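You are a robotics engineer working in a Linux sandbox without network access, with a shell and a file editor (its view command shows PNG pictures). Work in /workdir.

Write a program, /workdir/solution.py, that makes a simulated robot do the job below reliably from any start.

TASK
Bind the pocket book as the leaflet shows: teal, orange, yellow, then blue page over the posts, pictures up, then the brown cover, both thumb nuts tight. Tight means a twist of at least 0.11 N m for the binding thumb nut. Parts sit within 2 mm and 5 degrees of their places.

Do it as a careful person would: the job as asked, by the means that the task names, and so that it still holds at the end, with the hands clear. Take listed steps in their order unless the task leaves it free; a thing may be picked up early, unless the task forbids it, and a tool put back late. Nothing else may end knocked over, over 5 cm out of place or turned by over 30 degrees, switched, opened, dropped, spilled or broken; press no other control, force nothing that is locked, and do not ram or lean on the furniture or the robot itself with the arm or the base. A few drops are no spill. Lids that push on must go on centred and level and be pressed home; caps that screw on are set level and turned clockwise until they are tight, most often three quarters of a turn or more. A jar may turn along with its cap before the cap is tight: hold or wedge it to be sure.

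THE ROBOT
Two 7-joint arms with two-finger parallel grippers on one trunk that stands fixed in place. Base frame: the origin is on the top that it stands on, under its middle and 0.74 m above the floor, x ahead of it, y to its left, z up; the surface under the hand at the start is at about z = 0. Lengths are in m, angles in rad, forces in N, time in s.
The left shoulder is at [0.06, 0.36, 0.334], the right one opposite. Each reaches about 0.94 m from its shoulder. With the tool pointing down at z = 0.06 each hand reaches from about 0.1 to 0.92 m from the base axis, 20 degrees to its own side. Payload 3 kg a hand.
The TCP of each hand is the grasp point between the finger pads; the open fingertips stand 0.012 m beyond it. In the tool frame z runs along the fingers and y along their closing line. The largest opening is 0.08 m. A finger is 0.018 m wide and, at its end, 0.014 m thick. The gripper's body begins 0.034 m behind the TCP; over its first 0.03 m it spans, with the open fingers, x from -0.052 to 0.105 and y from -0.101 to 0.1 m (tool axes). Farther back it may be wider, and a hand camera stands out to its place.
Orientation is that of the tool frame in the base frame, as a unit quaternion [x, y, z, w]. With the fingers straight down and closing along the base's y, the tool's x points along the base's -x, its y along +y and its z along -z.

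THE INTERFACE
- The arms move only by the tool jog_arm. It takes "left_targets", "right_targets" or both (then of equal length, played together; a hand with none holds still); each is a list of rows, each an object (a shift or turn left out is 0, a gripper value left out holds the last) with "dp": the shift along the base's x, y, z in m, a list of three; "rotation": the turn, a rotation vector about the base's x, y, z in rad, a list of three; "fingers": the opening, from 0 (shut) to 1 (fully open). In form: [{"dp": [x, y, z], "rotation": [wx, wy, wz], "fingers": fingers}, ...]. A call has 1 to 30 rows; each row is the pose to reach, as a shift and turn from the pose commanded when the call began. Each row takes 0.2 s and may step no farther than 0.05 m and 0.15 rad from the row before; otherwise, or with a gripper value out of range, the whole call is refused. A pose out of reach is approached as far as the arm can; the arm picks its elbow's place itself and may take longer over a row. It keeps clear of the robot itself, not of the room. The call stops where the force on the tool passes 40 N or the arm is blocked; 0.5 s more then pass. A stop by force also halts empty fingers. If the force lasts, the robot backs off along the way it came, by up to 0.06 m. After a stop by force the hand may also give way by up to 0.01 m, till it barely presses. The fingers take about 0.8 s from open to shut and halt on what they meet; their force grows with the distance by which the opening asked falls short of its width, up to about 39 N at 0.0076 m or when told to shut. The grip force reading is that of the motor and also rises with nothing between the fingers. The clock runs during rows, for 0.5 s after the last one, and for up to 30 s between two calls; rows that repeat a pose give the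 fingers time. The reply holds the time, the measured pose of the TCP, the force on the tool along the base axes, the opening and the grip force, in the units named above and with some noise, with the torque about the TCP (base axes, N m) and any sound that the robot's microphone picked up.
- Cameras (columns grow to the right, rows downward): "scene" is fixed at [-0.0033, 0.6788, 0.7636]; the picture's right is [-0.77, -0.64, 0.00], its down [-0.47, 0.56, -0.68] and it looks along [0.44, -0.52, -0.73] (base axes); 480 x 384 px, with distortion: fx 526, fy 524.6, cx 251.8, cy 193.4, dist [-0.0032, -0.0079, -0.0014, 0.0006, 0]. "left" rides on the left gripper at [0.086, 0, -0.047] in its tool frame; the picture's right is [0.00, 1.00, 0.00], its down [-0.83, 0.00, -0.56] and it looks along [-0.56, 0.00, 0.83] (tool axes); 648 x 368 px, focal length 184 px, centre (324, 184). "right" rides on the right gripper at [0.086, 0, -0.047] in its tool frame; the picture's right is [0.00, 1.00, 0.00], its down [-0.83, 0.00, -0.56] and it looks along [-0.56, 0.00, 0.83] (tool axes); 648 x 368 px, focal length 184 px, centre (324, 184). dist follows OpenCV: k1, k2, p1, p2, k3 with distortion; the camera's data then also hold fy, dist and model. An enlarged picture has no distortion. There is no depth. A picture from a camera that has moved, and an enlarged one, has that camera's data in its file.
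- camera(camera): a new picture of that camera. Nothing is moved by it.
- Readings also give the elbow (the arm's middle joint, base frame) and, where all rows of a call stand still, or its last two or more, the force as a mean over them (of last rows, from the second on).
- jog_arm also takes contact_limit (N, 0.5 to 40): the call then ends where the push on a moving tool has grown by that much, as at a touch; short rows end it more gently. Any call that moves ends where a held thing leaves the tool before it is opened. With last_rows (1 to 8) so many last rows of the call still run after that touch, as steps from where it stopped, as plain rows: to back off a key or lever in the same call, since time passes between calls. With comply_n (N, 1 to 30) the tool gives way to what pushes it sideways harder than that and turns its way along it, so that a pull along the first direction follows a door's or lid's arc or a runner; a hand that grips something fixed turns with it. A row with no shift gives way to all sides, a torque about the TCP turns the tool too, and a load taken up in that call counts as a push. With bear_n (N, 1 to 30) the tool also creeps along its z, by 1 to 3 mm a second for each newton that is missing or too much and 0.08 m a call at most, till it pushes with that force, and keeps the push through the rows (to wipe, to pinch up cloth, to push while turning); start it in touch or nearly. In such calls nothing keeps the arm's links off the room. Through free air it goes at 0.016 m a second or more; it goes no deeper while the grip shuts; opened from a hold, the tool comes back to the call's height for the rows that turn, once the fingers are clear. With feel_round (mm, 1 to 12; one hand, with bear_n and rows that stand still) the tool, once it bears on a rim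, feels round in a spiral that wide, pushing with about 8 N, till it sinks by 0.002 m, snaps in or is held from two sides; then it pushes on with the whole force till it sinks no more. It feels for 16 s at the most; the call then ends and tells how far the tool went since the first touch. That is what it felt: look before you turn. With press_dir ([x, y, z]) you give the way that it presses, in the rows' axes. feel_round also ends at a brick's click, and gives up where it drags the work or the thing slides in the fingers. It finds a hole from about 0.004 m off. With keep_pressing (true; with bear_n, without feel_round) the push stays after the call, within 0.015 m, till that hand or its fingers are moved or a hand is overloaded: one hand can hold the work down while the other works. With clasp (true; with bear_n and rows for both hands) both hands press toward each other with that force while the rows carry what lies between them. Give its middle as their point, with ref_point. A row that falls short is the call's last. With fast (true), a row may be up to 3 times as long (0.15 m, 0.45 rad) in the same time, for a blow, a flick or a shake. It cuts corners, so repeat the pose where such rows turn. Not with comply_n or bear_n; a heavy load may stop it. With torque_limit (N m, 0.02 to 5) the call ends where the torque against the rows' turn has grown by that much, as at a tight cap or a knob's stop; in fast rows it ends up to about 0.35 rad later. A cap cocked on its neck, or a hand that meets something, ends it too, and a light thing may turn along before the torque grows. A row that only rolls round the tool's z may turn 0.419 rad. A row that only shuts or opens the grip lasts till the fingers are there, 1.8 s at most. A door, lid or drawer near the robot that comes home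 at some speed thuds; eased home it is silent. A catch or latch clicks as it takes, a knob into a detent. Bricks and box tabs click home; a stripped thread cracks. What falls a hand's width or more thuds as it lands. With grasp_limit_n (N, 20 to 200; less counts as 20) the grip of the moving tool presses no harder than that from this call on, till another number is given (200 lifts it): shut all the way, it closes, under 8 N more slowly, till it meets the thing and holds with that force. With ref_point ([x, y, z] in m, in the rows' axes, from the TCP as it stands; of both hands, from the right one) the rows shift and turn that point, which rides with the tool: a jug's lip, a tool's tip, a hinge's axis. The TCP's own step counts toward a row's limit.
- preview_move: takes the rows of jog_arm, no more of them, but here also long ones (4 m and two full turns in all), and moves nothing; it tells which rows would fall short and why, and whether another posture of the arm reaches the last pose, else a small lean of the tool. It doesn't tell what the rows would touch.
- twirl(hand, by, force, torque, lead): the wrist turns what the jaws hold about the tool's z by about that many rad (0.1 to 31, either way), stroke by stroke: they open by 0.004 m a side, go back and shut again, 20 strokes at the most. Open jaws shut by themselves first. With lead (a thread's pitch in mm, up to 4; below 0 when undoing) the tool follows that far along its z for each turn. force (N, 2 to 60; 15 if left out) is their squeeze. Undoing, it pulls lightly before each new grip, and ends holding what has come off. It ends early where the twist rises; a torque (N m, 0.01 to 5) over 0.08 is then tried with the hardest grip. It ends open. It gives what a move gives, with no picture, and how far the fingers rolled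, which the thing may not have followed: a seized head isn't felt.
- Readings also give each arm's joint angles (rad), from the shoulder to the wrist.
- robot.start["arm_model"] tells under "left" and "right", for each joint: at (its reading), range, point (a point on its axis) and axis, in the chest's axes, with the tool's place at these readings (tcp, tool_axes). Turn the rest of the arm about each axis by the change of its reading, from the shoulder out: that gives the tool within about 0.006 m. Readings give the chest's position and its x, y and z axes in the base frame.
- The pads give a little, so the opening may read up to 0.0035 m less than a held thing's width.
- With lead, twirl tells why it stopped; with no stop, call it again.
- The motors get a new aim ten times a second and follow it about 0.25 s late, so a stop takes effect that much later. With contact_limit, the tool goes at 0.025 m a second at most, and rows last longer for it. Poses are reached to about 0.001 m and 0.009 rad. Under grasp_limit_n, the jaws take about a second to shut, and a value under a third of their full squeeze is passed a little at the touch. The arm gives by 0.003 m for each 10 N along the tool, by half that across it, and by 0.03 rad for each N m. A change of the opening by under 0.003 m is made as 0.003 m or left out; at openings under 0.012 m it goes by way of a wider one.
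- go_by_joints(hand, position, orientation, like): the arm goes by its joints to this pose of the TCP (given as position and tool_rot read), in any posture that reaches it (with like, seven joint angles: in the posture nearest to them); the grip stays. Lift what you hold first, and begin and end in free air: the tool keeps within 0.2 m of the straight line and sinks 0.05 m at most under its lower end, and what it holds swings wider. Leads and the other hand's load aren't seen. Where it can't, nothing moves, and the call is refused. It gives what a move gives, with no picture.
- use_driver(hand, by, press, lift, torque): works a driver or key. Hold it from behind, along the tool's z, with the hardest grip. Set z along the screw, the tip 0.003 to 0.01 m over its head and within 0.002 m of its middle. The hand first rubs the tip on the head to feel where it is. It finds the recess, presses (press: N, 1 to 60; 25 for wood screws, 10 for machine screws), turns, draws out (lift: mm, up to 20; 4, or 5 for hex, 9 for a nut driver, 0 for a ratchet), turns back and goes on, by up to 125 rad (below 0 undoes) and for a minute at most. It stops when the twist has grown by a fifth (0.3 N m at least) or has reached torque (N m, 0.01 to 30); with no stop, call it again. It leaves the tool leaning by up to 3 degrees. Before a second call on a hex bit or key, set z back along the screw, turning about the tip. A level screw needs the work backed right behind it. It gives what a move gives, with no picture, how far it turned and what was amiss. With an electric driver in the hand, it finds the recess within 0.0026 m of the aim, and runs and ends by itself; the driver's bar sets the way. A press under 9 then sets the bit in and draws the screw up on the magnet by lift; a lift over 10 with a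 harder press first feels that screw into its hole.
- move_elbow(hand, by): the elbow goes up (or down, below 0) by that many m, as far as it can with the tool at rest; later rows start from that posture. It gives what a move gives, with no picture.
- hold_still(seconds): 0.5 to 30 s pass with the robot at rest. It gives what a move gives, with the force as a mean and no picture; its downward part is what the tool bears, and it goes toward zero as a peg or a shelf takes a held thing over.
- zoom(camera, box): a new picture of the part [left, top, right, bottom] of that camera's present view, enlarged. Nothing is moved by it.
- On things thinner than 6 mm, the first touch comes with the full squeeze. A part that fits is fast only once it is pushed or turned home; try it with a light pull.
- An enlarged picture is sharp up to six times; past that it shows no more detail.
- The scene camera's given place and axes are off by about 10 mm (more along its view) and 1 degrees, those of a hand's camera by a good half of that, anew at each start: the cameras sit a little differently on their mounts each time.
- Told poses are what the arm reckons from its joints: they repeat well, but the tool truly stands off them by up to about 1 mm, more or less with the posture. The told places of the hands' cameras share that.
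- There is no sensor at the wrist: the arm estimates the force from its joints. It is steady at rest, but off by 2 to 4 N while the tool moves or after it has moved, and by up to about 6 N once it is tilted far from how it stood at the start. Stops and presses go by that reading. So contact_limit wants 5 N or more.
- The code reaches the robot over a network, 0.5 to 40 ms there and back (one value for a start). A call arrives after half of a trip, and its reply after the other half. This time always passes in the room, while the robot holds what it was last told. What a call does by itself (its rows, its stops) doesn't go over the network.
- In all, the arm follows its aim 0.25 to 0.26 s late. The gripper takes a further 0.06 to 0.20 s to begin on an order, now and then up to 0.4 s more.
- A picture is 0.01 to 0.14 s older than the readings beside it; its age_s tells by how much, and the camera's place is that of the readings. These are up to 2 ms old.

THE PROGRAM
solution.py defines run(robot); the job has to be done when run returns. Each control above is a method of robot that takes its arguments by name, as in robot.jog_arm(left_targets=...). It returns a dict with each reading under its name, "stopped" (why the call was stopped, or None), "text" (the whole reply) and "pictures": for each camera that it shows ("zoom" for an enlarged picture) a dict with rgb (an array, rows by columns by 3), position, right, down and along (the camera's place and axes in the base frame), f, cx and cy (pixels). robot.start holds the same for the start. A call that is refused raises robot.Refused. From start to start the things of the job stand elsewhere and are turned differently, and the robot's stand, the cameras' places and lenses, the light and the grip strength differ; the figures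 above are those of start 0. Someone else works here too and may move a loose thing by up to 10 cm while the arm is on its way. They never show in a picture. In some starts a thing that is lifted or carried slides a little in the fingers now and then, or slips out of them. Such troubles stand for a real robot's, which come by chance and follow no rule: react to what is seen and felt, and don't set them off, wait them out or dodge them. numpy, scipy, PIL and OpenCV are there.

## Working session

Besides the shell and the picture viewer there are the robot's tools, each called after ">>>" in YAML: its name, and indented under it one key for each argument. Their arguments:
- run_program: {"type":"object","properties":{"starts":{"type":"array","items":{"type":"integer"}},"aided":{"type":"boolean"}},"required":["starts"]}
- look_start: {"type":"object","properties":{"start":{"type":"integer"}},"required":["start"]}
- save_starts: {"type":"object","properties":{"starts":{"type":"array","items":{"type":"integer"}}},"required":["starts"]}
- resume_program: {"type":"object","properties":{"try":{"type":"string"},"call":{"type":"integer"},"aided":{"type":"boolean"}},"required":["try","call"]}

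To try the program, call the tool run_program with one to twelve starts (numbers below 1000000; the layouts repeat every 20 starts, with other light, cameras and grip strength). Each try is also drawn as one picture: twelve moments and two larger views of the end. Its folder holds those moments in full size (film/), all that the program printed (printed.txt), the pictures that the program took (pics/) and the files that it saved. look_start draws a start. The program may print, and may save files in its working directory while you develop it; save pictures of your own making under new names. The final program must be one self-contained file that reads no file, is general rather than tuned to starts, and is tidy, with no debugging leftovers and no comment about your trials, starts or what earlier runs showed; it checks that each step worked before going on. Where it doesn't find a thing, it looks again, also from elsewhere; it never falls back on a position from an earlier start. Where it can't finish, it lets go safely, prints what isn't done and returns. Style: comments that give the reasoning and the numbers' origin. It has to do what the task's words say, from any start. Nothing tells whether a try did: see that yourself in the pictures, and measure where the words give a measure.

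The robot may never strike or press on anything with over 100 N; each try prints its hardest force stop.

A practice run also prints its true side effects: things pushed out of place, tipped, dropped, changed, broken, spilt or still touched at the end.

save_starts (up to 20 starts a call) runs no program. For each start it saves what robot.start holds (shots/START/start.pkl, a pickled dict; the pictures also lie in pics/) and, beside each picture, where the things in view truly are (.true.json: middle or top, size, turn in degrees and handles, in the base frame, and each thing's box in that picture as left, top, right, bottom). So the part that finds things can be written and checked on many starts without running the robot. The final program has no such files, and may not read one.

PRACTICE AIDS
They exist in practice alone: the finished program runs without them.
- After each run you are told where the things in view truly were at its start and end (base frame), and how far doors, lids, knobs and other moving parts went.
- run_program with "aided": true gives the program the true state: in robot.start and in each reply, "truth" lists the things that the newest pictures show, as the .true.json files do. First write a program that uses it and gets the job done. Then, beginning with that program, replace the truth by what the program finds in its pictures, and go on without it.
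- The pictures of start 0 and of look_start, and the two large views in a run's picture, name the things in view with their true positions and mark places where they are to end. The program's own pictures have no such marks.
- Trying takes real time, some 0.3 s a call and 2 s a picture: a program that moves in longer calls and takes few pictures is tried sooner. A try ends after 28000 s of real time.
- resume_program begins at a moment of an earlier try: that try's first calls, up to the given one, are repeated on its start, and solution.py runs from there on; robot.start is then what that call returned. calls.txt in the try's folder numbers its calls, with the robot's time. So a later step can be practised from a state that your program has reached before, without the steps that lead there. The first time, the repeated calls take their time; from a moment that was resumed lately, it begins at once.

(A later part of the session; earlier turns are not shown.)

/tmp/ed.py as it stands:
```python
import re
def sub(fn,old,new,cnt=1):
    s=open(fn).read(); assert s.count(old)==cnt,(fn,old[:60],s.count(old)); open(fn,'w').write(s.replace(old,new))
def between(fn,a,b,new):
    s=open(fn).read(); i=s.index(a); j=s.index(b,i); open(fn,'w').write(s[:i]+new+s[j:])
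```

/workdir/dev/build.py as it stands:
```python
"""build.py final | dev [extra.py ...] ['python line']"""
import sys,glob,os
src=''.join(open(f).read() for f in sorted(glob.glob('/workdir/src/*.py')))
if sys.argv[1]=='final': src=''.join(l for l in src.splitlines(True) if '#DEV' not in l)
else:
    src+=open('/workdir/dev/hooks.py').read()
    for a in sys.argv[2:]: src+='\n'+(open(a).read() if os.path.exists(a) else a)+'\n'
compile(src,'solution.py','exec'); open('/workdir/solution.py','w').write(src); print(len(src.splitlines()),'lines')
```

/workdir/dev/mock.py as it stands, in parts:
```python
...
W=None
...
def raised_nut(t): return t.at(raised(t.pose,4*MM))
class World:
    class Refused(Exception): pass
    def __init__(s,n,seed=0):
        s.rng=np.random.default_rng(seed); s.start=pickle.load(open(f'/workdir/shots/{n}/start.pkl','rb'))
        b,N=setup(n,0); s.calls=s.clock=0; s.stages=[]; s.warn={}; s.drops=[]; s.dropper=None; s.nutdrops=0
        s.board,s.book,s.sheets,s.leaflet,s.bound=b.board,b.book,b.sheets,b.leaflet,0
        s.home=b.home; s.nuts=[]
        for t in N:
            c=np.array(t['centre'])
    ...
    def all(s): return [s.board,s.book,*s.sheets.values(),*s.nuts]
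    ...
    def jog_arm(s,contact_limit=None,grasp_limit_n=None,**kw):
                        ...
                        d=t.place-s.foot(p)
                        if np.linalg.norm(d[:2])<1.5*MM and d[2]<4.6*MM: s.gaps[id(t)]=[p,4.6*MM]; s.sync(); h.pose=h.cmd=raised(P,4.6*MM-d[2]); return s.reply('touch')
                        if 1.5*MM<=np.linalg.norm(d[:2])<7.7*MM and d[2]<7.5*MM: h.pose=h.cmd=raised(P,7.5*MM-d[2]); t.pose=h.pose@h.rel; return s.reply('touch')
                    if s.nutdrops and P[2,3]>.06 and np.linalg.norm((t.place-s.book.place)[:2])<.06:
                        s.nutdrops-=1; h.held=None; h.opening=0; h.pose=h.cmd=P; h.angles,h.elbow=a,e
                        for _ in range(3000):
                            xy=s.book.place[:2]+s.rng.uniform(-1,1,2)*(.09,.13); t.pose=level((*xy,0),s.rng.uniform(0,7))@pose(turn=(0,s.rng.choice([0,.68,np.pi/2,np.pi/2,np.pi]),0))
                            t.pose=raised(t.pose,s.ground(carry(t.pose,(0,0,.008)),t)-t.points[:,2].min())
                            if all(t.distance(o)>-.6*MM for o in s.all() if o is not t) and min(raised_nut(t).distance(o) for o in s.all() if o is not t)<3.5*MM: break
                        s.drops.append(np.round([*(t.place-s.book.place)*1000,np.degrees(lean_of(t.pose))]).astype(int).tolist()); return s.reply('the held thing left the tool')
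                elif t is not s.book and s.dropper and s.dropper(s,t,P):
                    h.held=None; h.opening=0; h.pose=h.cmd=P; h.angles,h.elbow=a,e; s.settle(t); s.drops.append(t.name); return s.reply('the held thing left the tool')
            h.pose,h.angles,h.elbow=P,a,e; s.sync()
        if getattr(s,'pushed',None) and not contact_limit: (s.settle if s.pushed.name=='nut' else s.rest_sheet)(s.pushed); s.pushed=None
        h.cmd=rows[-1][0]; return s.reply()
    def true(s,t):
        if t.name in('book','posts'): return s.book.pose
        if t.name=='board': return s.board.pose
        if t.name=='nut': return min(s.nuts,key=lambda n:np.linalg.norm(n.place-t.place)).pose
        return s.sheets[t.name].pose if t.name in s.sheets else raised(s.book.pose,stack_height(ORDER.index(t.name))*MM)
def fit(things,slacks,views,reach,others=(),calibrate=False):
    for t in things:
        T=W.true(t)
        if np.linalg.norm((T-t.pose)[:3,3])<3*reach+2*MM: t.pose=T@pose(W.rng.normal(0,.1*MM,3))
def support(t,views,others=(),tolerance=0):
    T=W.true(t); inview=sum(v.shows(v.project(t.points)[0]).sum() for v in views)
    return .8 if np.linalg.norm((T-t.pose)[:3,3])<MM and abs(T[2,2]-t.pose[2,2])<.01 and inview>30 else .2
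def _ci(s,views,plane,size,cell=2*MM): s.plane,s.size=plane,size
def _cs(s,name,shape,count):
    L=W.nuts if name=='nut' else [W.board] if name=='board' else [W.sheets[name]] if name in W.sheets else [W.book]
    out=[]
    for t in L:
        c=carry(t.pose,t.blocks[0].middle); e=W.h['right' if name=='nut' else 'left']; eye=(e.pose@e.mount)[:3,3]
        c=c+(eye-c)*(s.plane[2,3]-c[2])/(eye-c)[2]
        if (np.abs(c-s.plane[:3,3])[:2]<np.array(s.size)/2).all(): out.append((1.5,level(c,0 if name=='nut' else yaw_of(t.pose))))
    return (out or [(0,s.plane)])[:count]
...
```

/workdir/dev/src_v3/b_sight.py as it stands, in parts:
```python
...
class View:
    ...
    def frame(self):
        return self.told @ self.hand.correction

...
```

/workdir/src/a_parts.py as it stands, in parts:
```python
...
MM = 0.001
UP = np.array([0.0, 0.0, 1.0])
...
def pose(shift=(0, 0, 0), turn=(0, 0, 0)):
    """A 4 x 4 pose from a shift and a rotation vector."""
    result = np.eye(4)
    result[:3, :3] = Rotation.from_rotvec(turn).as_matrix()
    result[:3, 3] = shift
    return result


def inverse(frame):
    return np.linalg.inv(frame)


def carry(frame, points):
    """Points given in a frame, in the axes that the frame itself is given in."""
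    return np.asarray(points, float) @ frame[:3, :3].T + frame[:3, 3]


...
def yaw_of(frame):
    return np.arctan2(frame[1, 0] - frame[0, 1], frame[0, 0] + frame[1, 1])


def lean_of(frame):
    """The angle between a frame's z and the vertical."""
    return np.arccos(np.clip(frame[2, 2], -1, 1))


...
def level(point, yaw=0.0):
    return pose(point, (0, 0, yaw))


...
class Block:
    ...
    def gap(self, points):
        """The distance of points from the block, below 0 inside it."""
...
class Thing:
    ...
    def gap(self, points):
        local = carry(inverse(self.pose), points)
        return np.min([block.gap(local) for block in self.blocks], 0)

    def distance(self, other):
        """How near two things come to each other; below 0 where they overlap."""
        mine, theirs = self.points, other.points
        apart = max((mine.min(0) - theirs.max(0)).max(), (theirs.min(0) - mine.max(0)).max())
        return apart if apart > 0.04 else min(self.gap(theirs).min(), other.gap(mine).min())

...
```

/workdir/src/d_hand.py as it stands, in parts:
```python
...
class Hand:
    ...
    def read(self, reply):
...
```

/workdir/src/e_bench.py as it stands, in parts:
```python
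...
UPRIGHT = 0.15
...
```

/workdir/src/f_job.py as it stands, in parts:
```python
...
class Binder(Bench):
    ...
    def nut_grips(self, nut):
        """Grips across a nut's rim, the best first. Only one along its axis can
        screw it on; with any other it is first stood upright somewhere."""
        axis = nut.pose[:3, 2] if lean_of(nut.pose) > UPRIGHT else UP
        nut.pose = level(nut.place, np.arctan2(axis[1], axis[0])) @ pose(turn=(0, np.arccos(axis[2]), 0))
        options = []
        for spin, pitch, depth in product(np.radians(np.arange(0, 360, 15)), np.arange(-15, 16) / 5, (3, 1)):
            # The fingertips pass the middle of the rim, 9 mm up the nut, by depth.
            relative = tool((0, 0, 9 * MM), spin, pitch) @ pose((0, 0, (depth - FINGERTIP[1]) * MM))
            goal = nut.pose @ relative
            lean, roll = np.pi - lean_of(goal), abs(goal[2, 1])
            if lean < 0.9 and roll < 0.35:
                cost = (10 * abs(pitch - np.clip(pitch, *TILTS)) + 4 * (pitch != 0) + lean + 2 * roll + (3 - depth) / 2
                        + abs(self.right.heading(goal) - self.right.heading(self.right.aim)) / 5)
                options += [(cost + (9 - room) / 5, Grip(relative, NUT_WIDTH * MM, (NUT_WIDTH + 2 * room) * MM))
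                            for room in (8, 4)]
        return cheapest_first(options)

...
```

```bash
cd /workdir; cut -c1-260 /tmp/m1.txt | tail -n +9; (python3 dev/mock.py 0 nut -v > /tmp/m0.txt 2>&1 &); python3 dev/mock.py 68 nut -v 2>&1 | grep -v "track\|book 0\|posts\|stroke\|swivel\|raised" | sed -n '/STAGE nuts/,$p' | cut -c1-150 | sed -n '12,40p'; sleep 30; grep "grip\|stand\|found" /tmp/m0.txt | sed -n '6,22p' | cut -c1-150
```

```text
L2 nut2 bound 5 gaps [np.float64(0.8)] book off 0.0 t 824 calls 734 elbow -0.39/-0.62 cpu 150 [[-20, 59, -6, 39], [8, 46, 4, 180], [-10, -118, 1, 90]] 
      3 x Setback: the right hand was stopped: the held thing left the tool
      14 x Setback: there is no room for the fingers at the nut
      1 x Stopped: 10 tries failed. Not on the posts: nothing. Nuts not tight: 2.
L3 nut3 bound 5 gaps [] book off 0.0 t 562 calls 478 elbow -0.46/-0.62 cpu 18 [[20, -123, 1, 90], [6, 105, -10, 0]] 
      2 x Setback: the right hand was stopped: the held thing left the tool
      8 x Setback: a finger met something beside the nut
      1 x Stopped: 10 tries failed. Not on the posts: nothing. Nuts not tight: 2.
212 226.6 book miss 0.2
218 234.0 nuts [(1.5, [0.256, 0.224, 0.008]), (1.5, [0.432, -0.094, 0.0])]
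224 242.2 found 0.8 nut@[ 260.4  221.3   21.8   36.5   26.5 -103.3]
228 245.0 grip [  -4.91   -1.32   16.43 -166.43  -21.91  -51.48] 0.038 at [ 257.51  215.29   37.64 -114.45  126.96   -6.82]
233 250.9 stand [ 335.    -55.      9.7     0.      0.   -118.39] 0.6
Setback: the right hand was stopped: the held thing left the tool
235 251.6 SETBACK the right hand was stopped: the held thing left the tool
249 267.0 book miss 0.2
254 272.2 nuts [(1.5, [0.277, 0.278, 0.008]), (1.5, [0.432, -0.094, 0.0])]
260 280.6 found 0.8 nut@[ 276.2  280.2    9.1   -0.    -0.  -157. ]
264 282.8 grip [ -0.   0.  18.   0. 180.   0.] 0.038 at [276.23 280.05  26.94 176.38  35.91  -0.  ]
265 290.0   touch ['board']
Setback: a finger met something beside the nut
266 290.0 SETBACK a finger met something beside the nut
279 302.3 book miss 0.3
284 307.3 nuts [(1.5, [0.277, 0.279, 0.008]), (1.5, [0.432, -0.093, 0.0])]
290 315.1 found 0.8 nut@[ 276.1  280.     9.    -0.    -0.  -157. ]
294 317.3 grip [ -0.   0.  18.   0. 180.   0.] 0.038 at [276.42 280.17  27.08 176.38  35.91  -0.  ]
295 324.5   touch ['board']
Setback: a finger met something beside the nut
296 324.5 SETBACK a finger met something beside the nut
309 336.8 book miss 0.2
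314 341.8 nuts [(1.5, [0.277, 0.278, 0.008]), (1.5, [0.432, -0.094, 0.0])]
320 350.2 found 0.8 nut@[ 276.3  280.     9.    -0.    -0.  -157. ]
324 352.4 grip [ -0.   0.  18.   0. 180.   0.] 0.038 at [276.35 280.02  27.14 176.38  35.91  -0.  ]
325 359.6   touch ['board']
Setback: a finger met something beside the nut
326 359.6 SETBACK a finger met something beside the nut
339 371.9 book miss 0.2
167 173.6 found 0.8 nut@[ 309.3 -172.9    8.9    0.     0.     0. ]
171 176.4 grip [   1.79    0.     17.82   -0.   -168.54   -0.  ] 0.038 at [ 310.65 -173.1    26.82   -0.   -168.54   -0.  ]
176 182.3 stand [ 360.  -105.     9.7    0.    -0.    11.7] 0.2
187 194.9 found 0.8 nut@[ 360.  -105.     8.7    0.     0.     0. ]
191 197.1 grip [ -0.    -0.    18.   -90.   155.88   0.  ] 0.038 at [ 359.99 -105.01   26.9   -90.    155.88    0.  ]
222 236.7 found 0.8 nut@[391.5 146.7  32.  -25.3 178.2   0. ]
226 241.9 grip [  -3.56   -0.95   -1.36  -28.07   -3.7  -162.77] 0.038 at [395.15 146.7   33.24 177.18   1.75 -30.56]
231 247.9 stand [385.   -55.    25.18  66.14 104.76 -58.43] 0.8
243 264.1 found 0.2 nut@[386.5 -72.   26.2   0.    0.    0. ]
267 289.9 found 0.8 nut@[385.1 -54.9  19.9  61.5  73.9 -61.5]
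271 293.1 grip [ -9.     0.     8.74 125.41  -0.   129.12] 0.038 at [ 386.59  -63.57   28.86  137.53 -114.45    2.01]
276 299.0 stand [385.   -80.    14.43  32.66  37.59 -77.24] 0.8
287 312.8 found 0.8 nut@[385.1 -79.9  12.6  27.8  32.  -78.6]
291 315.2 grip [ -5.08   0.    16.43 171.96  -0.    53.19] 0.038 at [ 385.96  -86.44   28.85 -133.55  116.03    5.34]
296 321.2 stand [385.   -80.     9.7   -0.     0.   -81.97] 0.6
307 334.8 found 0.8 nut@[385.  -80.1   9.2   0.    0.    0. ]
311 337.0 grip [  -0.     -0.     18.   -127.28  127.28    0.  ] 0.038 at [ 384.93  -80.06   27.15 -127.28  127.28    0.  ]
```

```bash
cd /workdir; cat > /tmp/e3.py <<'E'
exec(open('/tmp/ed.py').read())
M='dev/mock.py'
sub(M,"""        T=W.true(t)
        if np.linalg.norm((T-t.pose)[:3,3])<3*reach""","""        T=W.true(t)
        if t.name=='nut': T=T@level((0,0,0),yaw_of(inverse(T)@t.pose))
        if np.linalg.norm((T-t.pose)[:3,3])<3*reach""")
sub(M,"s.plane,s.size=plane,size","s.plane,s.size,s.eye=plane,size,views[0].frame[:3,3]")
sub(M,"e=W.h['right' if name=='nut' else 'left']; eye=(e.pose@e.mount)[:3,3]","eye=s.eye")
sub(M,"if all(t.distance(o)>-.6*MM for o in s.all() if o is not t) and","if all(o.gap(carry(t.pose,DENSE)).min()>-.6*MM for o in s.all() if o is not t) and all(t.distance(o)>-.6*MM for o in s.all() if o is not t) and")
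sub(M,"class World:","DENSE=np.array([(r*np.cos(a),r*np.sin(a),z) for a in np.arange(0,6.28,.3) for r,z in [(10.9,4.4),(10.9,7),(10.9,10),(10.9,13.4),(6,0),(6,2),(5,14)]])*MM\nclass World:")
E
python3 /tmp/e3.py; (python3 dev/mock.py 0,21,42,63,84,10,12 nut > /tmp/m1.txt 2>&1 &) ; python3 dev/mock.py 5,26,47,68,89,11,13 nut 2>&1 | grep -v "left the tool" | cut -c1-260; sleep 20; grep -v "left the tool" /tmp/m1.txt | cut -c1-260
```

```text
L5 nut0 bound 5 gaps [np.float64(0.8), np.float64(0.8)] book off 0.0 t 618 calls 507 elbow -0.36/-0.64 cpu 22 [[71, 22, -1, 0], [-19, 128, -10, 0], [42, 5, 31, 90]] 
      1 x Setback: no loose nut is to be seen
L6 nut1 bound 5 gaps [np.float64(0.6), np.float64(0.8)] book off 0.0 t 706 calls 578 elbow -0.48/-0.72 cpu 34 [[80, -39, 1, 90], [-42, -56, 4, 180], [-42, 56, -10, 0]] 
      1 x Setback: no loose nut is to be seen
src:1476: RuntimeWarning: invalid value encountered in arccos
L7 nut2 bound 5 gaps [np.float64(0.8), np.float64(0.8)] book off 0.0 t 665 calls 543 elbow -0.50/-0.53 cpu 26 [[-8, 58, -6, 39], [21, 38, 13, 180], [15, -77, -10, 0]] {'ELBOW WALL': 297, 'right hits board': 298}
      1 x Setback: a finger met something beside the nut
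L8 nut3 bound 5 gaps [np.float64(1.3), np.float64(1.3)] book off 0.0 t 652 calls 539 elbow -0.41/-0.57 cpu 29 [[-9, 46, 3, 39], [6, 105, -10, 0], [-46, 38, 13, 180]] 
      1 x Setback: no loose nut is to be seen
L9 nut4 bound 5 gaps [np.float64(0.9), np.float64(0.9)] book off 0.0 t 666 calls 540 elbow -0.38/-0.62 cpu 33 [[-77, -5, 10, 90], [-29, 55, -10, 0], [53, -49, 10, 90]] 
      1 x Setback: there is no room for the fingers at the nut
L11 nut0 bound 5 gaps [np.float64(0.9)] book off 0.0 t 853 calls 759 elbow -0.44/-0.62 cpu 78 [[-77, -6, 1, 90], [-27, 5, 34, 180], [6, 45, 10, 90]] 
      12 x Setback: there is no room for the fingers at the nut
      1 x Stopped: 10 tries failed. Not on the posts: nothing. Nuts not tight: 2.
L13 nut0 bound 5 gaps [np.float64(0.9)] book off 0.0 t 861 calls 759 elbow -0.44/-0.62 cpu 72 [[-77, -6, 1, 90], [-27, 5, 34, 180], [6, 45, 10, 90]] 
      12 x Setback: there is no room for the fingers at the nut
      1 x Stopped: 10 tries failed. Not on the posts: nothing. Nuts not tight: 2.
L0 nut0 bound 5 gaps [np.float64(0.8), np.float64(0.9)] book off 0.0 t 767 calls 637 elbow -0.37/-0.62 cpu 32 [[71, 22, 13, 180], [-19, -70, 1, 90], [42, 5, 31, 90]] 
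      2 x Setback: no loose nut is to be seen
L1 nut1 bound 5 gaps [np.float64(0.9), np.float64(0.8)] book off 0.0 t 691 calls 550 elbow -0.38/-0.57 cpu 26 [[-8, 88, 4, 180], [55, -61, 1, 90], [84, 50, 4, 180]] 
L2 nut2 bound 5 gaps [np.float64(1.0), np.float64(0.9)] book off 0.0 t 619 calls 506 elbow -0.39/-0.62 cpu 25 [[-20, 59, -6, 39], [-22, 127, -10, 0], [16, 41, 13, 180]] 
L3 nut3 bound 5 gaps [np.float64(1.3), np.float64(1.3)] book off 0.0 t 658 calls 537 elbow -0.46/-0.62 cpu 28 [[20, -123, 1, 90], [6, 105, -10, 0], [-46, 38, 13, 180]] 
      1 x Setback: no loose nut is to be seen
L4 nut4 bound 5 gaps [np.float64(0.9), np.float64(0.8)] book off 0.0 t 627 calls 515 elbow -0.36/-0.68 cpu 30 [[-77, -5, 10, 90], [-29, 55, -10, 0], [53, -49, 10, 90]] 
      1 x Setback: there is no room for the fingers at the nut
L10 nut0 bound 5 gaps [np.float64(0.9), np.float64(0.8)] book off 0.0 t 785 calls 654 elbow -0.39/-0.62 cpu 37 [[71, 22, 13, 180], [-19, -70, 1, 90], [42, 5, 31, 90]] 
      2 x Setback: no loose nut is to be seen
```

```bash
cd /workdir; cat > /tmp/e4.py <<'E'
exec(open('/tmp/ed.py').read())
J='src/f_job.py'
sub(J,"""        axis = nut.pose[:3, 2] if lean_of(nut.pose) > UPRIGHT else UP
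        nut.pose = level(nut.place, np.arctan2(axis[1], axis[0])) @ pose(turn=(0, np.arccos(axis[2]), 0))
""","""        nut.pose = (level(nut.place) if lean_of(nut.pose) < UPRIGHT else
                    level(nut.place, np.arctan2(*nut.pose[1::-1, 2])) @ pose(turn=(0, lean_of(nut.pose), 0)))
""")
E
python3 /tmp/e4.py; (python3 dev/mock.py 47 nut -v > /tmp/m0.txt 2>&1 &); python3 dev/mock.py 11 nut -v > /tmp/m2.txt 2>&1;  grep -v "track\|book 0\|posts\|stroke\|swivel\|raised\|book miss\| gap " /tmp/m2.txt | sed -n '/STAGE nuts/,$p' | cut -c1-150 | sed -n '28,52p'; echo;  grep -v "track\|book 0\|posts\|stroke\|book miss\| gap " /tmp/m0.txt | grep -B12 -A3 "WALL" | cut -c1-170 | head -40
```

```text
332 363.9 found 0.8 nut@[326.6 169.9  28.9  21.6  94.5 -65. ]
334 366.8 push right [ 300.21  163.34   38.85 -127.28  127.28    0.  ] [ 331.21  163.34   38.85 -127.28  127.28    0.  ]
Setback: there is no room for the fingers at the nut
338 372.4 SETBACK there is no room for the fingers at the nut
356 389.7 nuts [(0.5, [0.289, 0.146, 0.017]), (0.5, [0.358, 0.163, 0.008])]
362 397.3 found 0.2 nut@[294.2 127.6  18.5   0.    0.    0. ]
368 403.1 found 0.8 nut@[353.2 169.6  19.8  57.7  70.2 -24.4]
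Setback: there is no room for the fingers at the nut
368 403.1 SETBACK there is no room for the fingers at the nut
386 419.4 nuts [(0.5, [0.295, 0.126, 0.038]), (0.5, [0.359, 0.156, 0.017])]
392 426.2 found 0.8 nut@[ 293.5  130.1   53.1   -0.  -180.    -0. ]
396 432.0 grip [  3.19   1.84  -1.36   5.12 -19.12  29.71] 0.038 at [ 296.26  127.74   54.37 -161.52   56.97   27.86]
401 437.9 stand [385.   -55.    25.18 108.68 -50.12  44.34] 0.8
413 453.3 found 0.8 nut@[384.9 -55.2  19.8  88.5  16.4   0. ]
417 455.7 grip [ -9.     0.     8.74 125.41  -0.   129.12] 0.038 at [ 386.44  -63.54   28.89  137.55 -114.42    2.01]
422 461.6 stand [385.   -80.    14.43  32.65  37.59 -77.22] 0.8
433 475.4 found 0.8 nut@[385.  -80.3  12.5  38.6   5.5   0. ]
437 477.8 grip [ -5.08   0.    16.43 171.96  -0.    53.19] 0.038 at [ 386.1   -86.25   28.6  -133.57  116.      5.35]
442 483.7 stand [385.   -80.     9.7    0.    -0.   -81.95] 0.6
453 497.5 found 0.8 nut@[385.1 -80.1   9.    0.    0.    0. ]
457 499.7 grip [  -0.     -0.     18.   -127.28  127.28    0.  ] 0.038 at [ 385.09  -80.05   27.11 -127.28  127.28    0.  ]
464 510.1 held nut [  -0.1     0.16   17.99  127.28 -127.28    0.  ] 0.0
467 512.2 touch 0 0.005 0.13 touch
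470 515.3 touch 0.0 0 -2.77 touch
529 613.3 nuts [(1.5, [0.358, 0.159, 0.017])]
```

```bash
cd /workdir; cp -r src dev/src_v4; python3 dev/build.py dev
```

```text
1946 lines
```

>>> run_program:
  starts: [61,78,26,28]
  aided: true

```text
start 61: the program ran to its end; ended at 754 s after 675 calls; force stops 0; side effects: none; picture: runs/041_start61/film.png
truly, at the start (base frame, m): back cover with posts middle [0.32, 0.175, 0.033], turned -90.0 degrees; teal tabbed page middle [0.32, 0.357, 0.019], turned -90.0 degrees; orange tabbed page middle [0.32, -0.015, 0.019], turned -90.0 degrees; yellow tabbed page middle [0.32, 0.441, 0.019], turned -90.0 degrees; blue tabbed page middle [0.32, 0.069, 0.019], turned -90.0 degrees; brown front cover middle [0.32, 0.277, 0.019], turned -90.0 degrees; binding thumb nut middle [0.212, -0.032, 0.01], turned 151.0 degrees; binding thumb nut middle [0.444, -0.12, 0.007], turned -135.0 degrees; binding leaflet middle [0.604, 0.13, 0.133], turned -86.0 degrees
truly, at the end (base frame, m): back cover with posts middle [0.32, 0.176, 0.033], turned -91.0 degrees; teal tabbed page middle [0.32, 0.172, 0.024], turned -91.0 degrees; orange tabbed page middle [0.319, 0.171, 0.027], turned -91.0 degrees; yellow tabbed page middle [0.319, 0.172, 0.03], turned -90.0 degrees; blue tabbed page middle [0.319, 0.172, 0.033], turned -90.0 degrees; brown front cover middle [0.319, 0.175, 0.037], turned -90.0 degrees; binding thumb nut middle [0.358, 0.191, 0.046], turned 58.0 degrees; binding thumb nut middle [0.282, 0.192, 0.046], turned -132.0 degrees; ball of twine middle [0.645, -0.505, 0.035], turned 90.0 degrees
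The book is bound, and both nuts are tight.

start 78: the program ran to its end; ended at 1324 s after 1233 calls; force stops 0; side effects: none; picture: runs/041_start78/film.png
truly, at the start (base frame, m): back cover with posts middle [0.32, 0.175, 0.033], turned -90.0 degrees; teal tabbed page middle [0.32, 0.357, 0.019], turned -90.0 degrees; orange tabbed page middle [0.32, -0.015, 0.019], turned -90.0 degrees; yellow tabbed page middle [0.32, 0.441, 0.019], turned -90.0 degrees; blue tabbed page middle [0.32, 0.069, 0.019], turned -90.0 degrees; brown front cover middle [0.32, 0.277, 0.019], turned -90.0 degrees; binding thumb nut middle [0.231, -0.013, 0.016], turned 130.0 degrees; binding thumb nut middle [0.507, -0.078, 0.007], turned -83.0 degrees; binding leaflet middle [0.614, 0.165, 0.133], turned -88.0 degrees
truly, at the end (base frame, m): back cover with posts middle [0.319, 0.176, 0.033], turned -90.0 degrees; teal tabbed page middle [0.319, 0.172, 0.024], turned -90.0 degrees; orange tabbed page middle [0.319, 0.172, 0.027], turned -90.0 degrees; yellow tabbed page middle [0.319, 0.172, 0.03], turned -90.0 degrees; blue tabbed page middle [0.318, 0.172, 0.033], turned -90.0 degrees; brown front cover middle [0.319, 0.176, 0.037], turned -90.0 degrees; binding thumb nut middle [0.357, 0.192, 0.046], turned 70.0 degrees; binding thumb nut middle [0.281, 0.192, 0.046], turned -118.0 degrees; ball of twine middle [0.645, -0.505, 0.035], turned 90.0 degrees
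The book is bound, and both nuts are tight.

start 26: the program ran to its end; ended at 849 s after 758 calls; force stops 0; side effects: none; picture: runs/041_start26/film.png
truly, at the start (base frame, m): back cover with posts middle [0.27, 0.025, 0.033], turned -90.0 degrees; teal tabbed page middle [0.27, 0.207, 0.019], turned -90.0 degrees; orange tabbed page middle [0.27, -0.165, 0.019], turned -90.0 degrees; yellow tabbed page middle [0.27, 0.291, 0.019], turned -90.0 degrees; blue tabbed page middle [0.27, -0.081, 0.019], turned -90.0 degrees; brown front cover middle [0.27, 0.127, 0.019], turned -90.0 degrees; binding thumb nut middle [0.356, -0.377, 0.007], turned -163.0 degrees; binding leaflet middle [0.566, 0.059, 0.133], turned -92.0 degrees; binding project board middle [0.27, 0.025, 0.01], turned -90.0 degrees
truly, at the end (base frame, m): back cover with posts middle [0.269, 0.024, 0.033], turned -90.0 degrees; teal tabbed page middle [0.269, 0.02, 0.024], turned -90.0 degrees; orange tabbed page middle [0.269, 0.021, 0.027], turned -91.0 degrees; yellow tabbed page middle [0.27, 0.021, 0.03], turned -90.0 degrees; blue tabbed page middle [0.269, 0.021, 0.033], turned -90.0 degrees; brown front cover middle [0.269, 0.025, 0.037], turned -90.0 degrees; binding thumb nut middle [0.231, 0.04, 0.046], turned 168.0 degrees; binding thumb nut middle [0.307, 0.04, 0.046], turned 19.0 degrees; tall glass middle [0.596, 0.704, 0.075], turned 90.0 degrees
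Setback: the nut has stuck before it is down on the cover
The book is bound, and both nuts are tight.

start 28: the program ran to its end; ended at 788 s after 726 calls; force stops 0; side effects: none; picture: runs/041_start28/film.png
truly, at the start (base frame, m): back cover with posts middle [0.27, 0.175, 0.033], turned -90.0 degrees; teal tabbed page middle [0.27, 0.357, 0.019], turned -90.0 degrees; orange tabbed page middle [0.27, -0.015, 0.019], turned -90.0 degrees; yellow tabbed page middle [0.27, 0.441, 0.019], turned -90.0 degrees; blue tabbed page middle [0.27, 0.069, 0.019], turned -90.0 degrees; brown front cover middle [0.27, 0.277, 0.019], turned -90.0 degrees; binding thumb nut middle [0.243, -0.128, 0.016], turned -134.0 degrees; binding thumb nut middle [0.432, -0.094, 0.007], turned -98.0 degrees; binding leaflet middle [0.555, 0.204, 0.133], turned -94.0 degrees; binding project board middle [0.27, 0.175, 0.01], turned -90.0 degrees
truly, at the end (base frame, m): back cover with posts middle [0.27, 0.175, 0.033], turned -90.0 degrees; teal tabbed page middle [0.269, 0.171, 0.024], turned -90.0 degrees; orange tabbed page middle [0.27, 0.171, 0.027], turned -90.0 degrees; yellow tabbed page middle [0.27, 0.171, 0.03], turned -90.0 degrees; blue tabbed page middle [0.27, 0.171, 0.033], turned -90.0 degrees; brown front cover middle [0.27, 0.175, 0.037], turned -90.0 degrees; binding thumb nut middle [0.308, 0.191, 0.046], turned 33.0 degrees; binding thumb nut middle [0.232, 0.191, 0.046], turned -145.0 degrees; binding leaflet middle [0.555, 0.204, 0.133], turned -94.0 degrees; ball of twine middle [0.595, -0.505, 0.035], turned 90.0 degrees; art brush middle [0.582, 0.84, 0.125], turned -175.0 degrees
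The book is bound, and both nuts are tight.
```

```bash
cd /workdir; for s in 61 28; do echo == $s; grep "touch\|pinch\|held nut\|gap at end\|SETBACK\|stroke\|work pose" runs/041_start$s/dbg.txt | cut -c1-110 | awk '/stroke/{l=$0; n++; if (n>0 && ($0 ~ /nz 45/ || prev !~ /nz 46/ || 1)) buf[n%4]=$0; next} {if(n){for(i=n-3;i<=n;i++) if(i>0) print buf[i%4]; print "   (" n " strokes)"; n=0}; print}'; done
```

```text
== 61
194 187.0 held nut [  1.02   0.06  18.32 -45.83 173.82  -1.37] 0.016
197 190.1 touch 0 0.005 0.28 stopped in row 5 (ri
200 194.0 touch 0.0 0 -2.52 stopped in row 7 (ri
304 324.1 held nut [  1.42  -0.    17.67 -89.34 155.04  -0.08] 0.015
307 327.0 touch 0 0.005 -0.19 stopped in row 4 (ri
310 330.9 touch 0.0 0 -3.09 stopped in row 7 (ri
364 403.4 work pose [300.32 174.86  18.4    0.     0.    40.11] room 10
384 433.0 pinch 58.7 [  61.34   -0.05   24.71    0.44 -128.52    0.33]
387 436.7 pinch 51.4 [  61.69   -0.09   25.81    0.58 -128.5     0.46]
439 483.7    stroke 3 20.8 20.8 20.8 20.8 rel 9 nz 45 book 38
446 490.2    stroke 3 20.8 20.8 20.8 21.1 rel 319 nz 45 book 38
453 496.7    stroke 3 21.2 20.8 21.1 21.1 rel 319 nz 45 book 38
464 508.3    stroke 7 21.2 21.1 20.8 20.9 21.2 20.9 20.8 21.1 rel 319 nz 45 book 38
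   (10 strokes)
466 509.7 gap at end 0.3 rel 319 nz 45 book 38
471 518.4 work pose [ 310.32  174.86   18.4    -0.     -0.   -139.89] room 10
491 554.2 pinch 51.8 [-56.9    0.32  22.89 161.97   0.2   78.51]
578 634.0    stroke 3 20.8 20.8 20.8 20.8 rel 206 nz 45 book 219
585 640.5    stroke 3 20.8 20.8 20.8 20.8 rel 148 nz 45 book 219
592 646.9    stroke 3 20.8 21.0 21.2 20.8 rel 148 nz 45 book 219
603 658.6    stroke 7 20.8 21.1 21.1 20.8 20.8 21.2 20.9 20.8 rel 147 nz 45 book 219
   (15 strokes)
605 660.0 gap at end 0.08 rel 147 nz 45 book 219
610 667.1 work pose [300.32 174.86  18.4    0.     0.    40.11] room 10
630 703.5 pinch 59.0 [  61.32    0.06   24.24    0.15 -128.29   -0.14]
633 707.2 pinch 51.4 [  61.39   -0.01   24.84    0.28 -128.34   -0.27]
643 715.8    stroke 3 21.2 20.8 21.2 21.2 rel 319 nz 45 book 37
654 727.4    stroke 7 21.1 21.2 20.8 20.9 21.2 21.0 20.8 21.1 rel 319 nz 45 book 37
   (2 strokes)
656 728.8 gap at end 0.35 rel 319 nz 45 book 37
== 28
216 191.6 held nut [ -0.35  -0.95  18.01 -89.72 155.4    0.06] 0.01
219 194.8 touch 0 0.005 0.1 stopped in row 6 (ri
222 198.9 touch 0.0 0 -2.6 stopped in row 8 (ri
314 320.3 held nut [  -0.03   -0.95   17.78 -155.34   89.68   -0.51] 0.012
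317 323.5 touch 0 0.005 0.4 stopped in row 6 (ri
320 327.5 touch 0.0 0 -2.7 stopped in row 8 (ri
373 402.4 work pose [259.63 174.6   18.47   0.     0.    34.38] room 10
393 432.1 pinch 51.5 [  61.42   -0.11   25.24    0.12 -128.2    -0.33]
494 525.9    stroke 3 20.7 20.7 20.7 20.7 rel 9 nz 45 book 32
501 532.6    stroke 3 20.7 20.7 20.7 20.7 rel 310 nz 45 book 32
508 539.7    stroke 3 20.7 21.3 21.0 20.7 rel 306 nz 45 book 32
519 551.4    stroke 7 20.7 21.0 21.3 21.0 20.7 21.0 21.3 20.7 rel 305 nz 45 book 32
   (17 strokes)
521 552.9 gap at end 0.14 rel 305 nz 45 book 32
526 560.1 work pose [ 259.63  174.6    18.47   -0.     -0.   -145.62] room 10
546 589.9 pinch 51.8 [ -57.56    0.32   22.91 -161.96   -0.16  -78.51]
626 663.7    stroke 3 20.7 20.7 20.7 20.7 rel 206 nz 45 book 214
633 670.3    stroke 3 20.7 20.7 20.7 20.7 rel 147 nz 45 book 214
640 676.9    stroke 3 20.7 20.7 21.3 21.0 rel 122 nz 45 book 214
651 688.8    stroke 7 21.0 21.3 21.0 20.7 21.0 21.0 20.7 21.0 rel 122 nz 45 book 214
   (14 strokes)
653 690.2 gap at end 0.55 rel 122 nz 45 book 214
658 697.5 work pose [259.63 174.6   18.47   0.     0.    34.38] room 10
678 730.7 pinch 51.5 [  61.16    0.12   25.14    0.05 -128.51   -0.02]
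688 739.7    stroke 3 20.7 21.3 21.0 20.7 rel 306 nz 45 book 32
699 751.6    stroke 7 20.7 21.0 21.3 21.0 20.7 21.0 21.3 20.7 rel 305 nz 45 book 32
   (2 strokes)
701 753.0 gap at end -0.03 rel 305 nz 45 book 32
```

```bash
cd /workdir; for d in 040_start27 040_start24 041_start61 041_start28 041_start78 041_start26; do echo == $d; grep " gap \|stroke\|work pose" runs/$d/dbg.txt | awk '/work pose/{printf "\n  | "; next} {for(i=1;i<=NF;i++) if($i=="rel") printf "%s%s/%s ", ($3=="gap"?"g":""), $(i+1), $(i+3)}'; echo; done; grep "SETBACK\|STAGE\|push\|stand" runs/041_start78/dbg.txt runs/041_start26/dbg.txt | cut -c1-150
```

```text
== 040_start27
g338/51 g91/50 g206/49 g319/49 g73/48 g186/48 g301/47 g92/47 g334/51 g91/50 g207/50 g322/49 g75/48 g189/48 g302/47 g68/47 
  | g92/47 32/47 332/46 272/46 212/46 153/46 93/46 33/46 339/46 339/46 339/46 g339/46 
  | g68/47 8/47 308/46 247/46 187/46 126/46 66/46 5/46 305/46 246/46 206/45 148/45 108/45 103/45 g103/45 
  | g339/46 326/46 323/46 g323/46 
== 040_start24
g90/51 g205/50 g318/49 g72/49 g185/48 g298/48 g52/47 g117/51 g231/50 g346/49 g99/49 g212/48 g326/48 g81/47 
  | g52/47 352/47 292/47 232/47 172/47 112/47 52/46 352/46 291/46 231/46 170/46 111/46 83/46 81/46 g81/46 
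  | g81/47 22/47 322/47 263/47 203/47 143/47 84/46 23/46 324/46 264/46 204/46 144/46 84/46 25/46 325/45 265/45 231/45 231/45 231/45 g231/45 
  | g82/46 59/46 54/46 g54/46 
== 041_start61
g157/51 g271/50 g27/50 g141/49 g255/48 g7/48 g121/47 g238/47 g58/46 g92/51 g206/50 g322/49 g77/49 g190/48 g304/48 g58/47 g202/47 
  | g59/46 359/46 299/46 241/46 186/46 127/46 69/46 9/45 319/45 319/45 319/45 g319/45 
  | g202/47 143/47 83/47 24/46 325/46 265/46 205/46 145/46 85/46 25/46 325/45 266/45 206/45 148/45 148/45 147/45 g147/45 
  | g319/45 319/45 319/45 g319/45 
== 041_start28
g164/51 g277/50 g33/49 g147/49 g261/48 g14/48 g127/47 g70/51 g182/50 g296/49 g50/49 g164/48 g277/48 g30/47 g146/47 
  | g126/47 67/47 6/47 306/47 246/47 186/47 127/46 65/46 5/46 306/46 246/46 186/46 127/46 68/46 9/45 310/45 306/45 305/45 g305/45 
  | g146/47 86/47 26/46 326/46 266/46 207/46 147/46 86/46 26/46 326/46 266/45 206/45 147/45 122/45 122/45 g122/45 
  | g305/45 306/45 305/45 g305/45 
== 041_start78
g188/51 g301/50 g55/49 g169/49 g282/48 g35/48 g149/47 g263/47 g115/46 g88/51 g202/50 g316/49 g70/49 g183/48 g297/48 g52/47 g165/47 
  | g115/46 54/46 356/46 295/46 235/46 176/46 128/46 69/46 11/45 332/45 332/45 332/45 332/45 332/45 332/45 332/45 332/45 332/45 332/45 332/45 332/45 332/45 332/45 332/45 332/45 332/45 332/45 332/45 g332/45 
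  | g166/47 106/47 46/46 346/46 287/46 227/46 168/46 108/46 51/46 352/46 293/45 234/45 175/45 160/45 160/45 160/45 160/45 160/45 160/45 160/45 160/45 160/45 160/45 160/45 160/45 160/45 160/45 160/45 160/45 160/45 160/45 g160/45 
  | g332/45 332/45 332/45 332/45 332/45 332/45 332/45 332/45 332/45 332/45 332/45 332/45 332/45 332/45 332/45 332/45 332/45 332/45 332/45 332/45 332/45 332/45 g332/45 
== 041_start26
g113/51 g227/50 g340/49 g93/49 g207/48 g321/48 g74/47 g188/47 g53/51 g168/50 g283/49 g37/49 g150/48 g263/48 g19/47 g133/47 g341/46 
  | g188/47 342/46 342/46 342/46 342/46 342/46 342/46 342/46 342/46 342/46 342/47 342/47 342/47 342/47 342/47 g258/46 
  | g342/46 282/46 222/46 162/46 102/46 42/46 342/46 282/45 221/45 175/45 116/45 109/45 109/45 g109/45 
  | g109/45 109/45 109/45 g109/45 
  | g258/45 109/45 109/45 109/45 109/45 109/45 109/45 g257/45 
runs/041_start78/dbg.txt: 21  19.9 STAGE pages leaflet@[512.2 166.2   0.    1.  -60.    1.8] err[-103.    -2.8 -132.2] yaw 0.0 tilt 60/0 cpu 13
runs/041_start78/dbg.txt:133 128.0 STAGE nuts leaflet@[512.2 166.2   0.    1.  -60.    1.8] cpu 19
runs/041_start78/dbg.txt:191 189.4 stand [385.   -55.     9.73   0.02  -0.28  69.27] -0.2
runs/041_start78/dbg.txt:365 405.0 STAGE tighten leaflet@[512.2 166.2   0.    1.  -60.    1.8] err[-103.    -2.8 -132.2] yaw 0.0 tilt 60/0 cpu 60
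runs/041_start26/dbg.txt: 21  21.5 STAGE pages leaflet@[472.4  55.3   0.   -1.6 -60.   -2.7] err[ -95.1   -7.6 -132.2] yaw -1.0 tilt 60/0 cpu 15
runs/041_start26/dbg.txt:134 134.2 STAGE nuts leaflet@[472.4  55.3   0.   -1.6 -60.   -2.7] cpu 20
runs/041_start26/dbg.txt:261 293.5 stand [ 335.   -105.      9.71   -0.1     0.07   22.44] -0.21
runs/041_start26/dbg.txt:350 403.9 STAGE tighten leaflet@[472.4  55.3   0.   -1.6 -60.   -2.7] err[ -95.1   -7.6 -132.2] yaw -1.0 tilt 60/0 cpu 53
runs/041_start26/dbg.txt:604 674.3 SETBACK the nut has stuck before it is down on the cover
```

```bash
cd /workdir; grep "stroke\|gap\|pinch" runs/041_start78/dbg.txt | sed -n '19,44p' | cut -c1-110; echo ...; grep "stroke" runs/041_start78/dbg.txt | tail -26 | cut -c10-70 | head -12; echo; grep -v "posts \[\|preview" runs/041_start26/dbg.txt | sed -n '/^5[89][0-9] /,/^610 /p' | cut -c1-200 | tail -12;  grep "gap at end" runs/041_start*/dbg.txt | cut -c1-90
```

```text
388 437.3 pinch 51.3 [  61.51   -0.43   25.49   -0.08 -128.3    -0.1 ]
392 440.1 gap 0.63 rel 115 nz 46 book 39
398 445.4    stroke 3 21.2 21.2 21.2 21.2 rel 54 nz 46 book 39
405 451.7    stroke 3 21.2 21.2 21.2 21.2 rel 356 nz 46 book 38
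412 457.9    stroke 3 21.2 21.2 21.2 21.2 rel 295 nz 46 book 38
419 464.2    stroke 3 21.2 21.2 21.2 21.2 rel 235 nz 46 book 38
426 470.4    stroke 3 21.2 21.2 21.2 21.2 rel 176 nz 46 book 38
433 476.7    stroke 3 21.2 21.2 20.9 20.9 rel 128 nz 46 book 38
440 482.9    stroke 3 20.9 20.9 20.9 20.9 rel 69 nz 46 book 38
447 489.7    stroke 3 20.9 20.9 20.9 20.9 rel 11 nz 45 book 38
454 496.4    stroke 3 20.9 20.9 20.9 20.9 rel 332 nz 45 book 38
461 503.2    stroke 3 20.9 21.2 20.9 20.9 rel 332 nz 45 book 38
472 515.0    stroke 7 20.9 20.9 21.2 21.2 20.9 20.9 21.2 20.9 rel 332 nz 45 book 38
483 526.8    stroke 7 20.9 20.9 21.2 21.2 20.9 20.9 21.2 20.9 rel 332 nz 45 book 38
494 538.8    stroke 7 20.9 20.9 21.2 21.2 20.9 20.9 21.2 20.9 rel 332 nz 45 book 38
505 550.6    stroke 7 20.9 20.9 21.2 21.2 20.9 20.9 21.2 20.9 rel 332 nz 45 book 38
516 562.6    stroke 7 20.9 20.9 21.2 21.2 20.9 20.9 21.2 20.9 rel 332 nz 45 book 38
527 574.4    stroke 7 20.9 20.9 21.2 21.2 20.9 20.9 21.2 20.9 rel 332 nz 45 book 38
538 586.2    stroke 7 20.9 20.9 21.2 21.2 20.9 20.9 21.2 20.9 rel 332 nz 45 book 38
549 598.1    stroke 7 20.9 20.9 21.2 21.2 20.9 20.9 21.2 20.9 rel 332 nz 45 book 38
560 609.9    stroke 7 20.9 20.9 21.2 21.2 20.9 20.9 21.2 20.9 rel 332 nz 45 book 38
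571 621.7    stroke 7 20.9 20.9 21.2 21.2 20.9 20.9 21.2 20.9 rel 332 nz 45 book 38
582 633.5    stroke 7 20.9 20.9 21.2 21.2 20.9 20.9 21.2 20.9 rel 332 nz 45 book 38
593 645.2    stroke 7 20.9 20.9 21.2 21.2 20.9 20.9 21.2 20.9 rel 332 nz 45 book 38
604 657.2    stroke 7 20.9 20.9 21.2 21.2 20.9 20.9 21.2 20.9 rel 332 nz 45 book 38
615 669.0    stroke 7 20.9 20.9 21.2 21.2 20.9 20.9 21.2 20.9 rel 332 nz 45 book 38
...
    stroke 7 21.2 20.9 20.9 21.2 21.2 20.9 20.9 21.2 rel 160 
    stroke 7 21.2 20.9 20.9 21.2 21.2 20.9 20.9 21.2 rel 160 
    stroke 7 21.2 20.9 20.9 21.2 21.2 20.9 20.9 21.2 rel 160 
4    stroke 7 21.2 21.2 20.9 21.2 21.2 20.9 20.9 21.2 rel 160
7    stroke 7 21.2 20.9 20.9 21.2 21.2 20.9 20.9 21.2 rel 160
7    stroke 3 20.9 21.2 20.9 20.9 rel 332 nz 45 book 40
.9    stroke 7 20.9 20.9 21.2 21.2 20.9 21.2 21.2 20.9 rel 33
.7    stroke 7 20.9 20.9 21.2 21.2 20.9 21.2 21.2 20.9 rel 33
.5    stroke 7 20.9 20.9 21.2 21.2 20.9 21.2 21.2 20.9 rel 33
.3    stroke 7 20.9 20.9 21.2 21.2 20.9 21.2 21.2 20.9 rel 33
.3    stroke 7 20.9 20.9 21.2 21.2 20.9 21.2 21.2 20.9 rel 33
.7    stroke 7 20.9 20.9 21.2 21.2 20.9 20.9 21.2 20.9 rel 33

738 824.1 book 0.81 moved [-0.15  0.25 -0.21  0.   -0.07  0.11] book@[247.3  25.3  18.3  -0.3   0.2  22.8] err[ 0.3  1.4 -1. ] yaw -0.2 tilt 0/0
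738 824.1 track 0.77 moved [ 0.06 -0.06 -0.36  1.17  0.26  0.  ] nut@[206.2  25.4  38.1   1.2   0.3   0. ] err[0.2 1.2 0.1] tilt 1/0
738 824.1 gap at end -0.36 rel 257 nz 45 book 23
743 831.5 book miss 34.2
746 832.9 book 0.85 moved [ 0.2  -0.8   0.5  -0.26 -0.02 -0.01] book@[247.7  24.7  18.8  -0.5   0.1  22.8] err[ 0.7  0.8 -0.5] yaw -0.2 tilt 1/0
753 841.8 book 0.79 moved [-0.33 -0.15 -0.16 -0.37  0.36 -0.17] book@[269.4  24.8  18.6  -0.4   0.4   0.2] err[ 0.5  0.9 -0.7] yaw 0.2 tilt 1/0
753 841.8 book miss 0.5
754 843.4    swivel right [ 1.9   0.16 -0.78  2.61  0.27  0.43  0.87] [ 0.08 -0.24  0.64]
755 844.2    raised [ 1.9   0.16 -0.78  2.61  0.27  0.43  0.87] [ 0.08 -0.24  0.64] [-0.03 -0.1   0.49  0.08 -0.08  0.01]
757 847.5    swivel right [ 1.32 -0.71 -0.95  2.24 -0.57  1.4   0.62] [ 0.08 -0.54  0.6 ]
758 849.0    raised [ 0.77 -0.43 -0.55  2.27 -0.23  1.25  0.33] [ 0.04 -0.44  0.65] [ 0.18  0.4  -0.12 -0.1  -0.1   0.  ]
758 849.0 END elbows {'left': [array([0.04, 0.15, 0.51]), array([0.26, 0.38, 0.66])], 'right': [array([-0.01, -0.54,  0.54]), array([ 0.25, -0.12,  0.66])]} cpu 66
runs/041_start26/dbg.txt:482 539.6 gap at end 0.06 rel 258 nz 46 book 22
runs/041_start26/dbg.txt:600 667.8 gap at end 1.37 rel 109 nz 45 book 198
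runs/041_start26/dbg.txt:645 715.7 gap at end 0.98 rel 109 nz 45 book 198
runs/041_start26/dbg.txt:738 824.1 gap at end -0.36 rel 257 nz 45 book 23
runs/041_start28/dbg.txt:521 552.9 gap at end 0.14 rel 305 nz 45 book 32
runs/041_start28/dbg.txt:653 690.2 gap at end 0.55 rel 122 nz 45 book 214
runs/041_start28/dbg.txt:701 753.0 gap at end -0.03 rel 305 nz 45 book 32
runs/041_start61/dbg.txt:466 509.7 gap at end 0.3 rel 319 nz 45 book 38
runs/041_start61/dbg.txt:605 660.0 gap at end 0.08 rel 147 nz 45 book 219
runs/041_start61/dbg.txt:656 728.8 gap at end 0.35 rel 319 nz 45 book 37
runs/041_start78/dbg.txt:650 705.7 gap at end -0.15 rel 332 nz 45 book 38
runs/041_start78/dbg.txt:954 1015.0 gap at end 0.21 rel 160 nz 45 book 220
runs/041_start78/dbg.txt:1214 1300.4 gap at end -0.14 rel 332 nz 45 book 40
```

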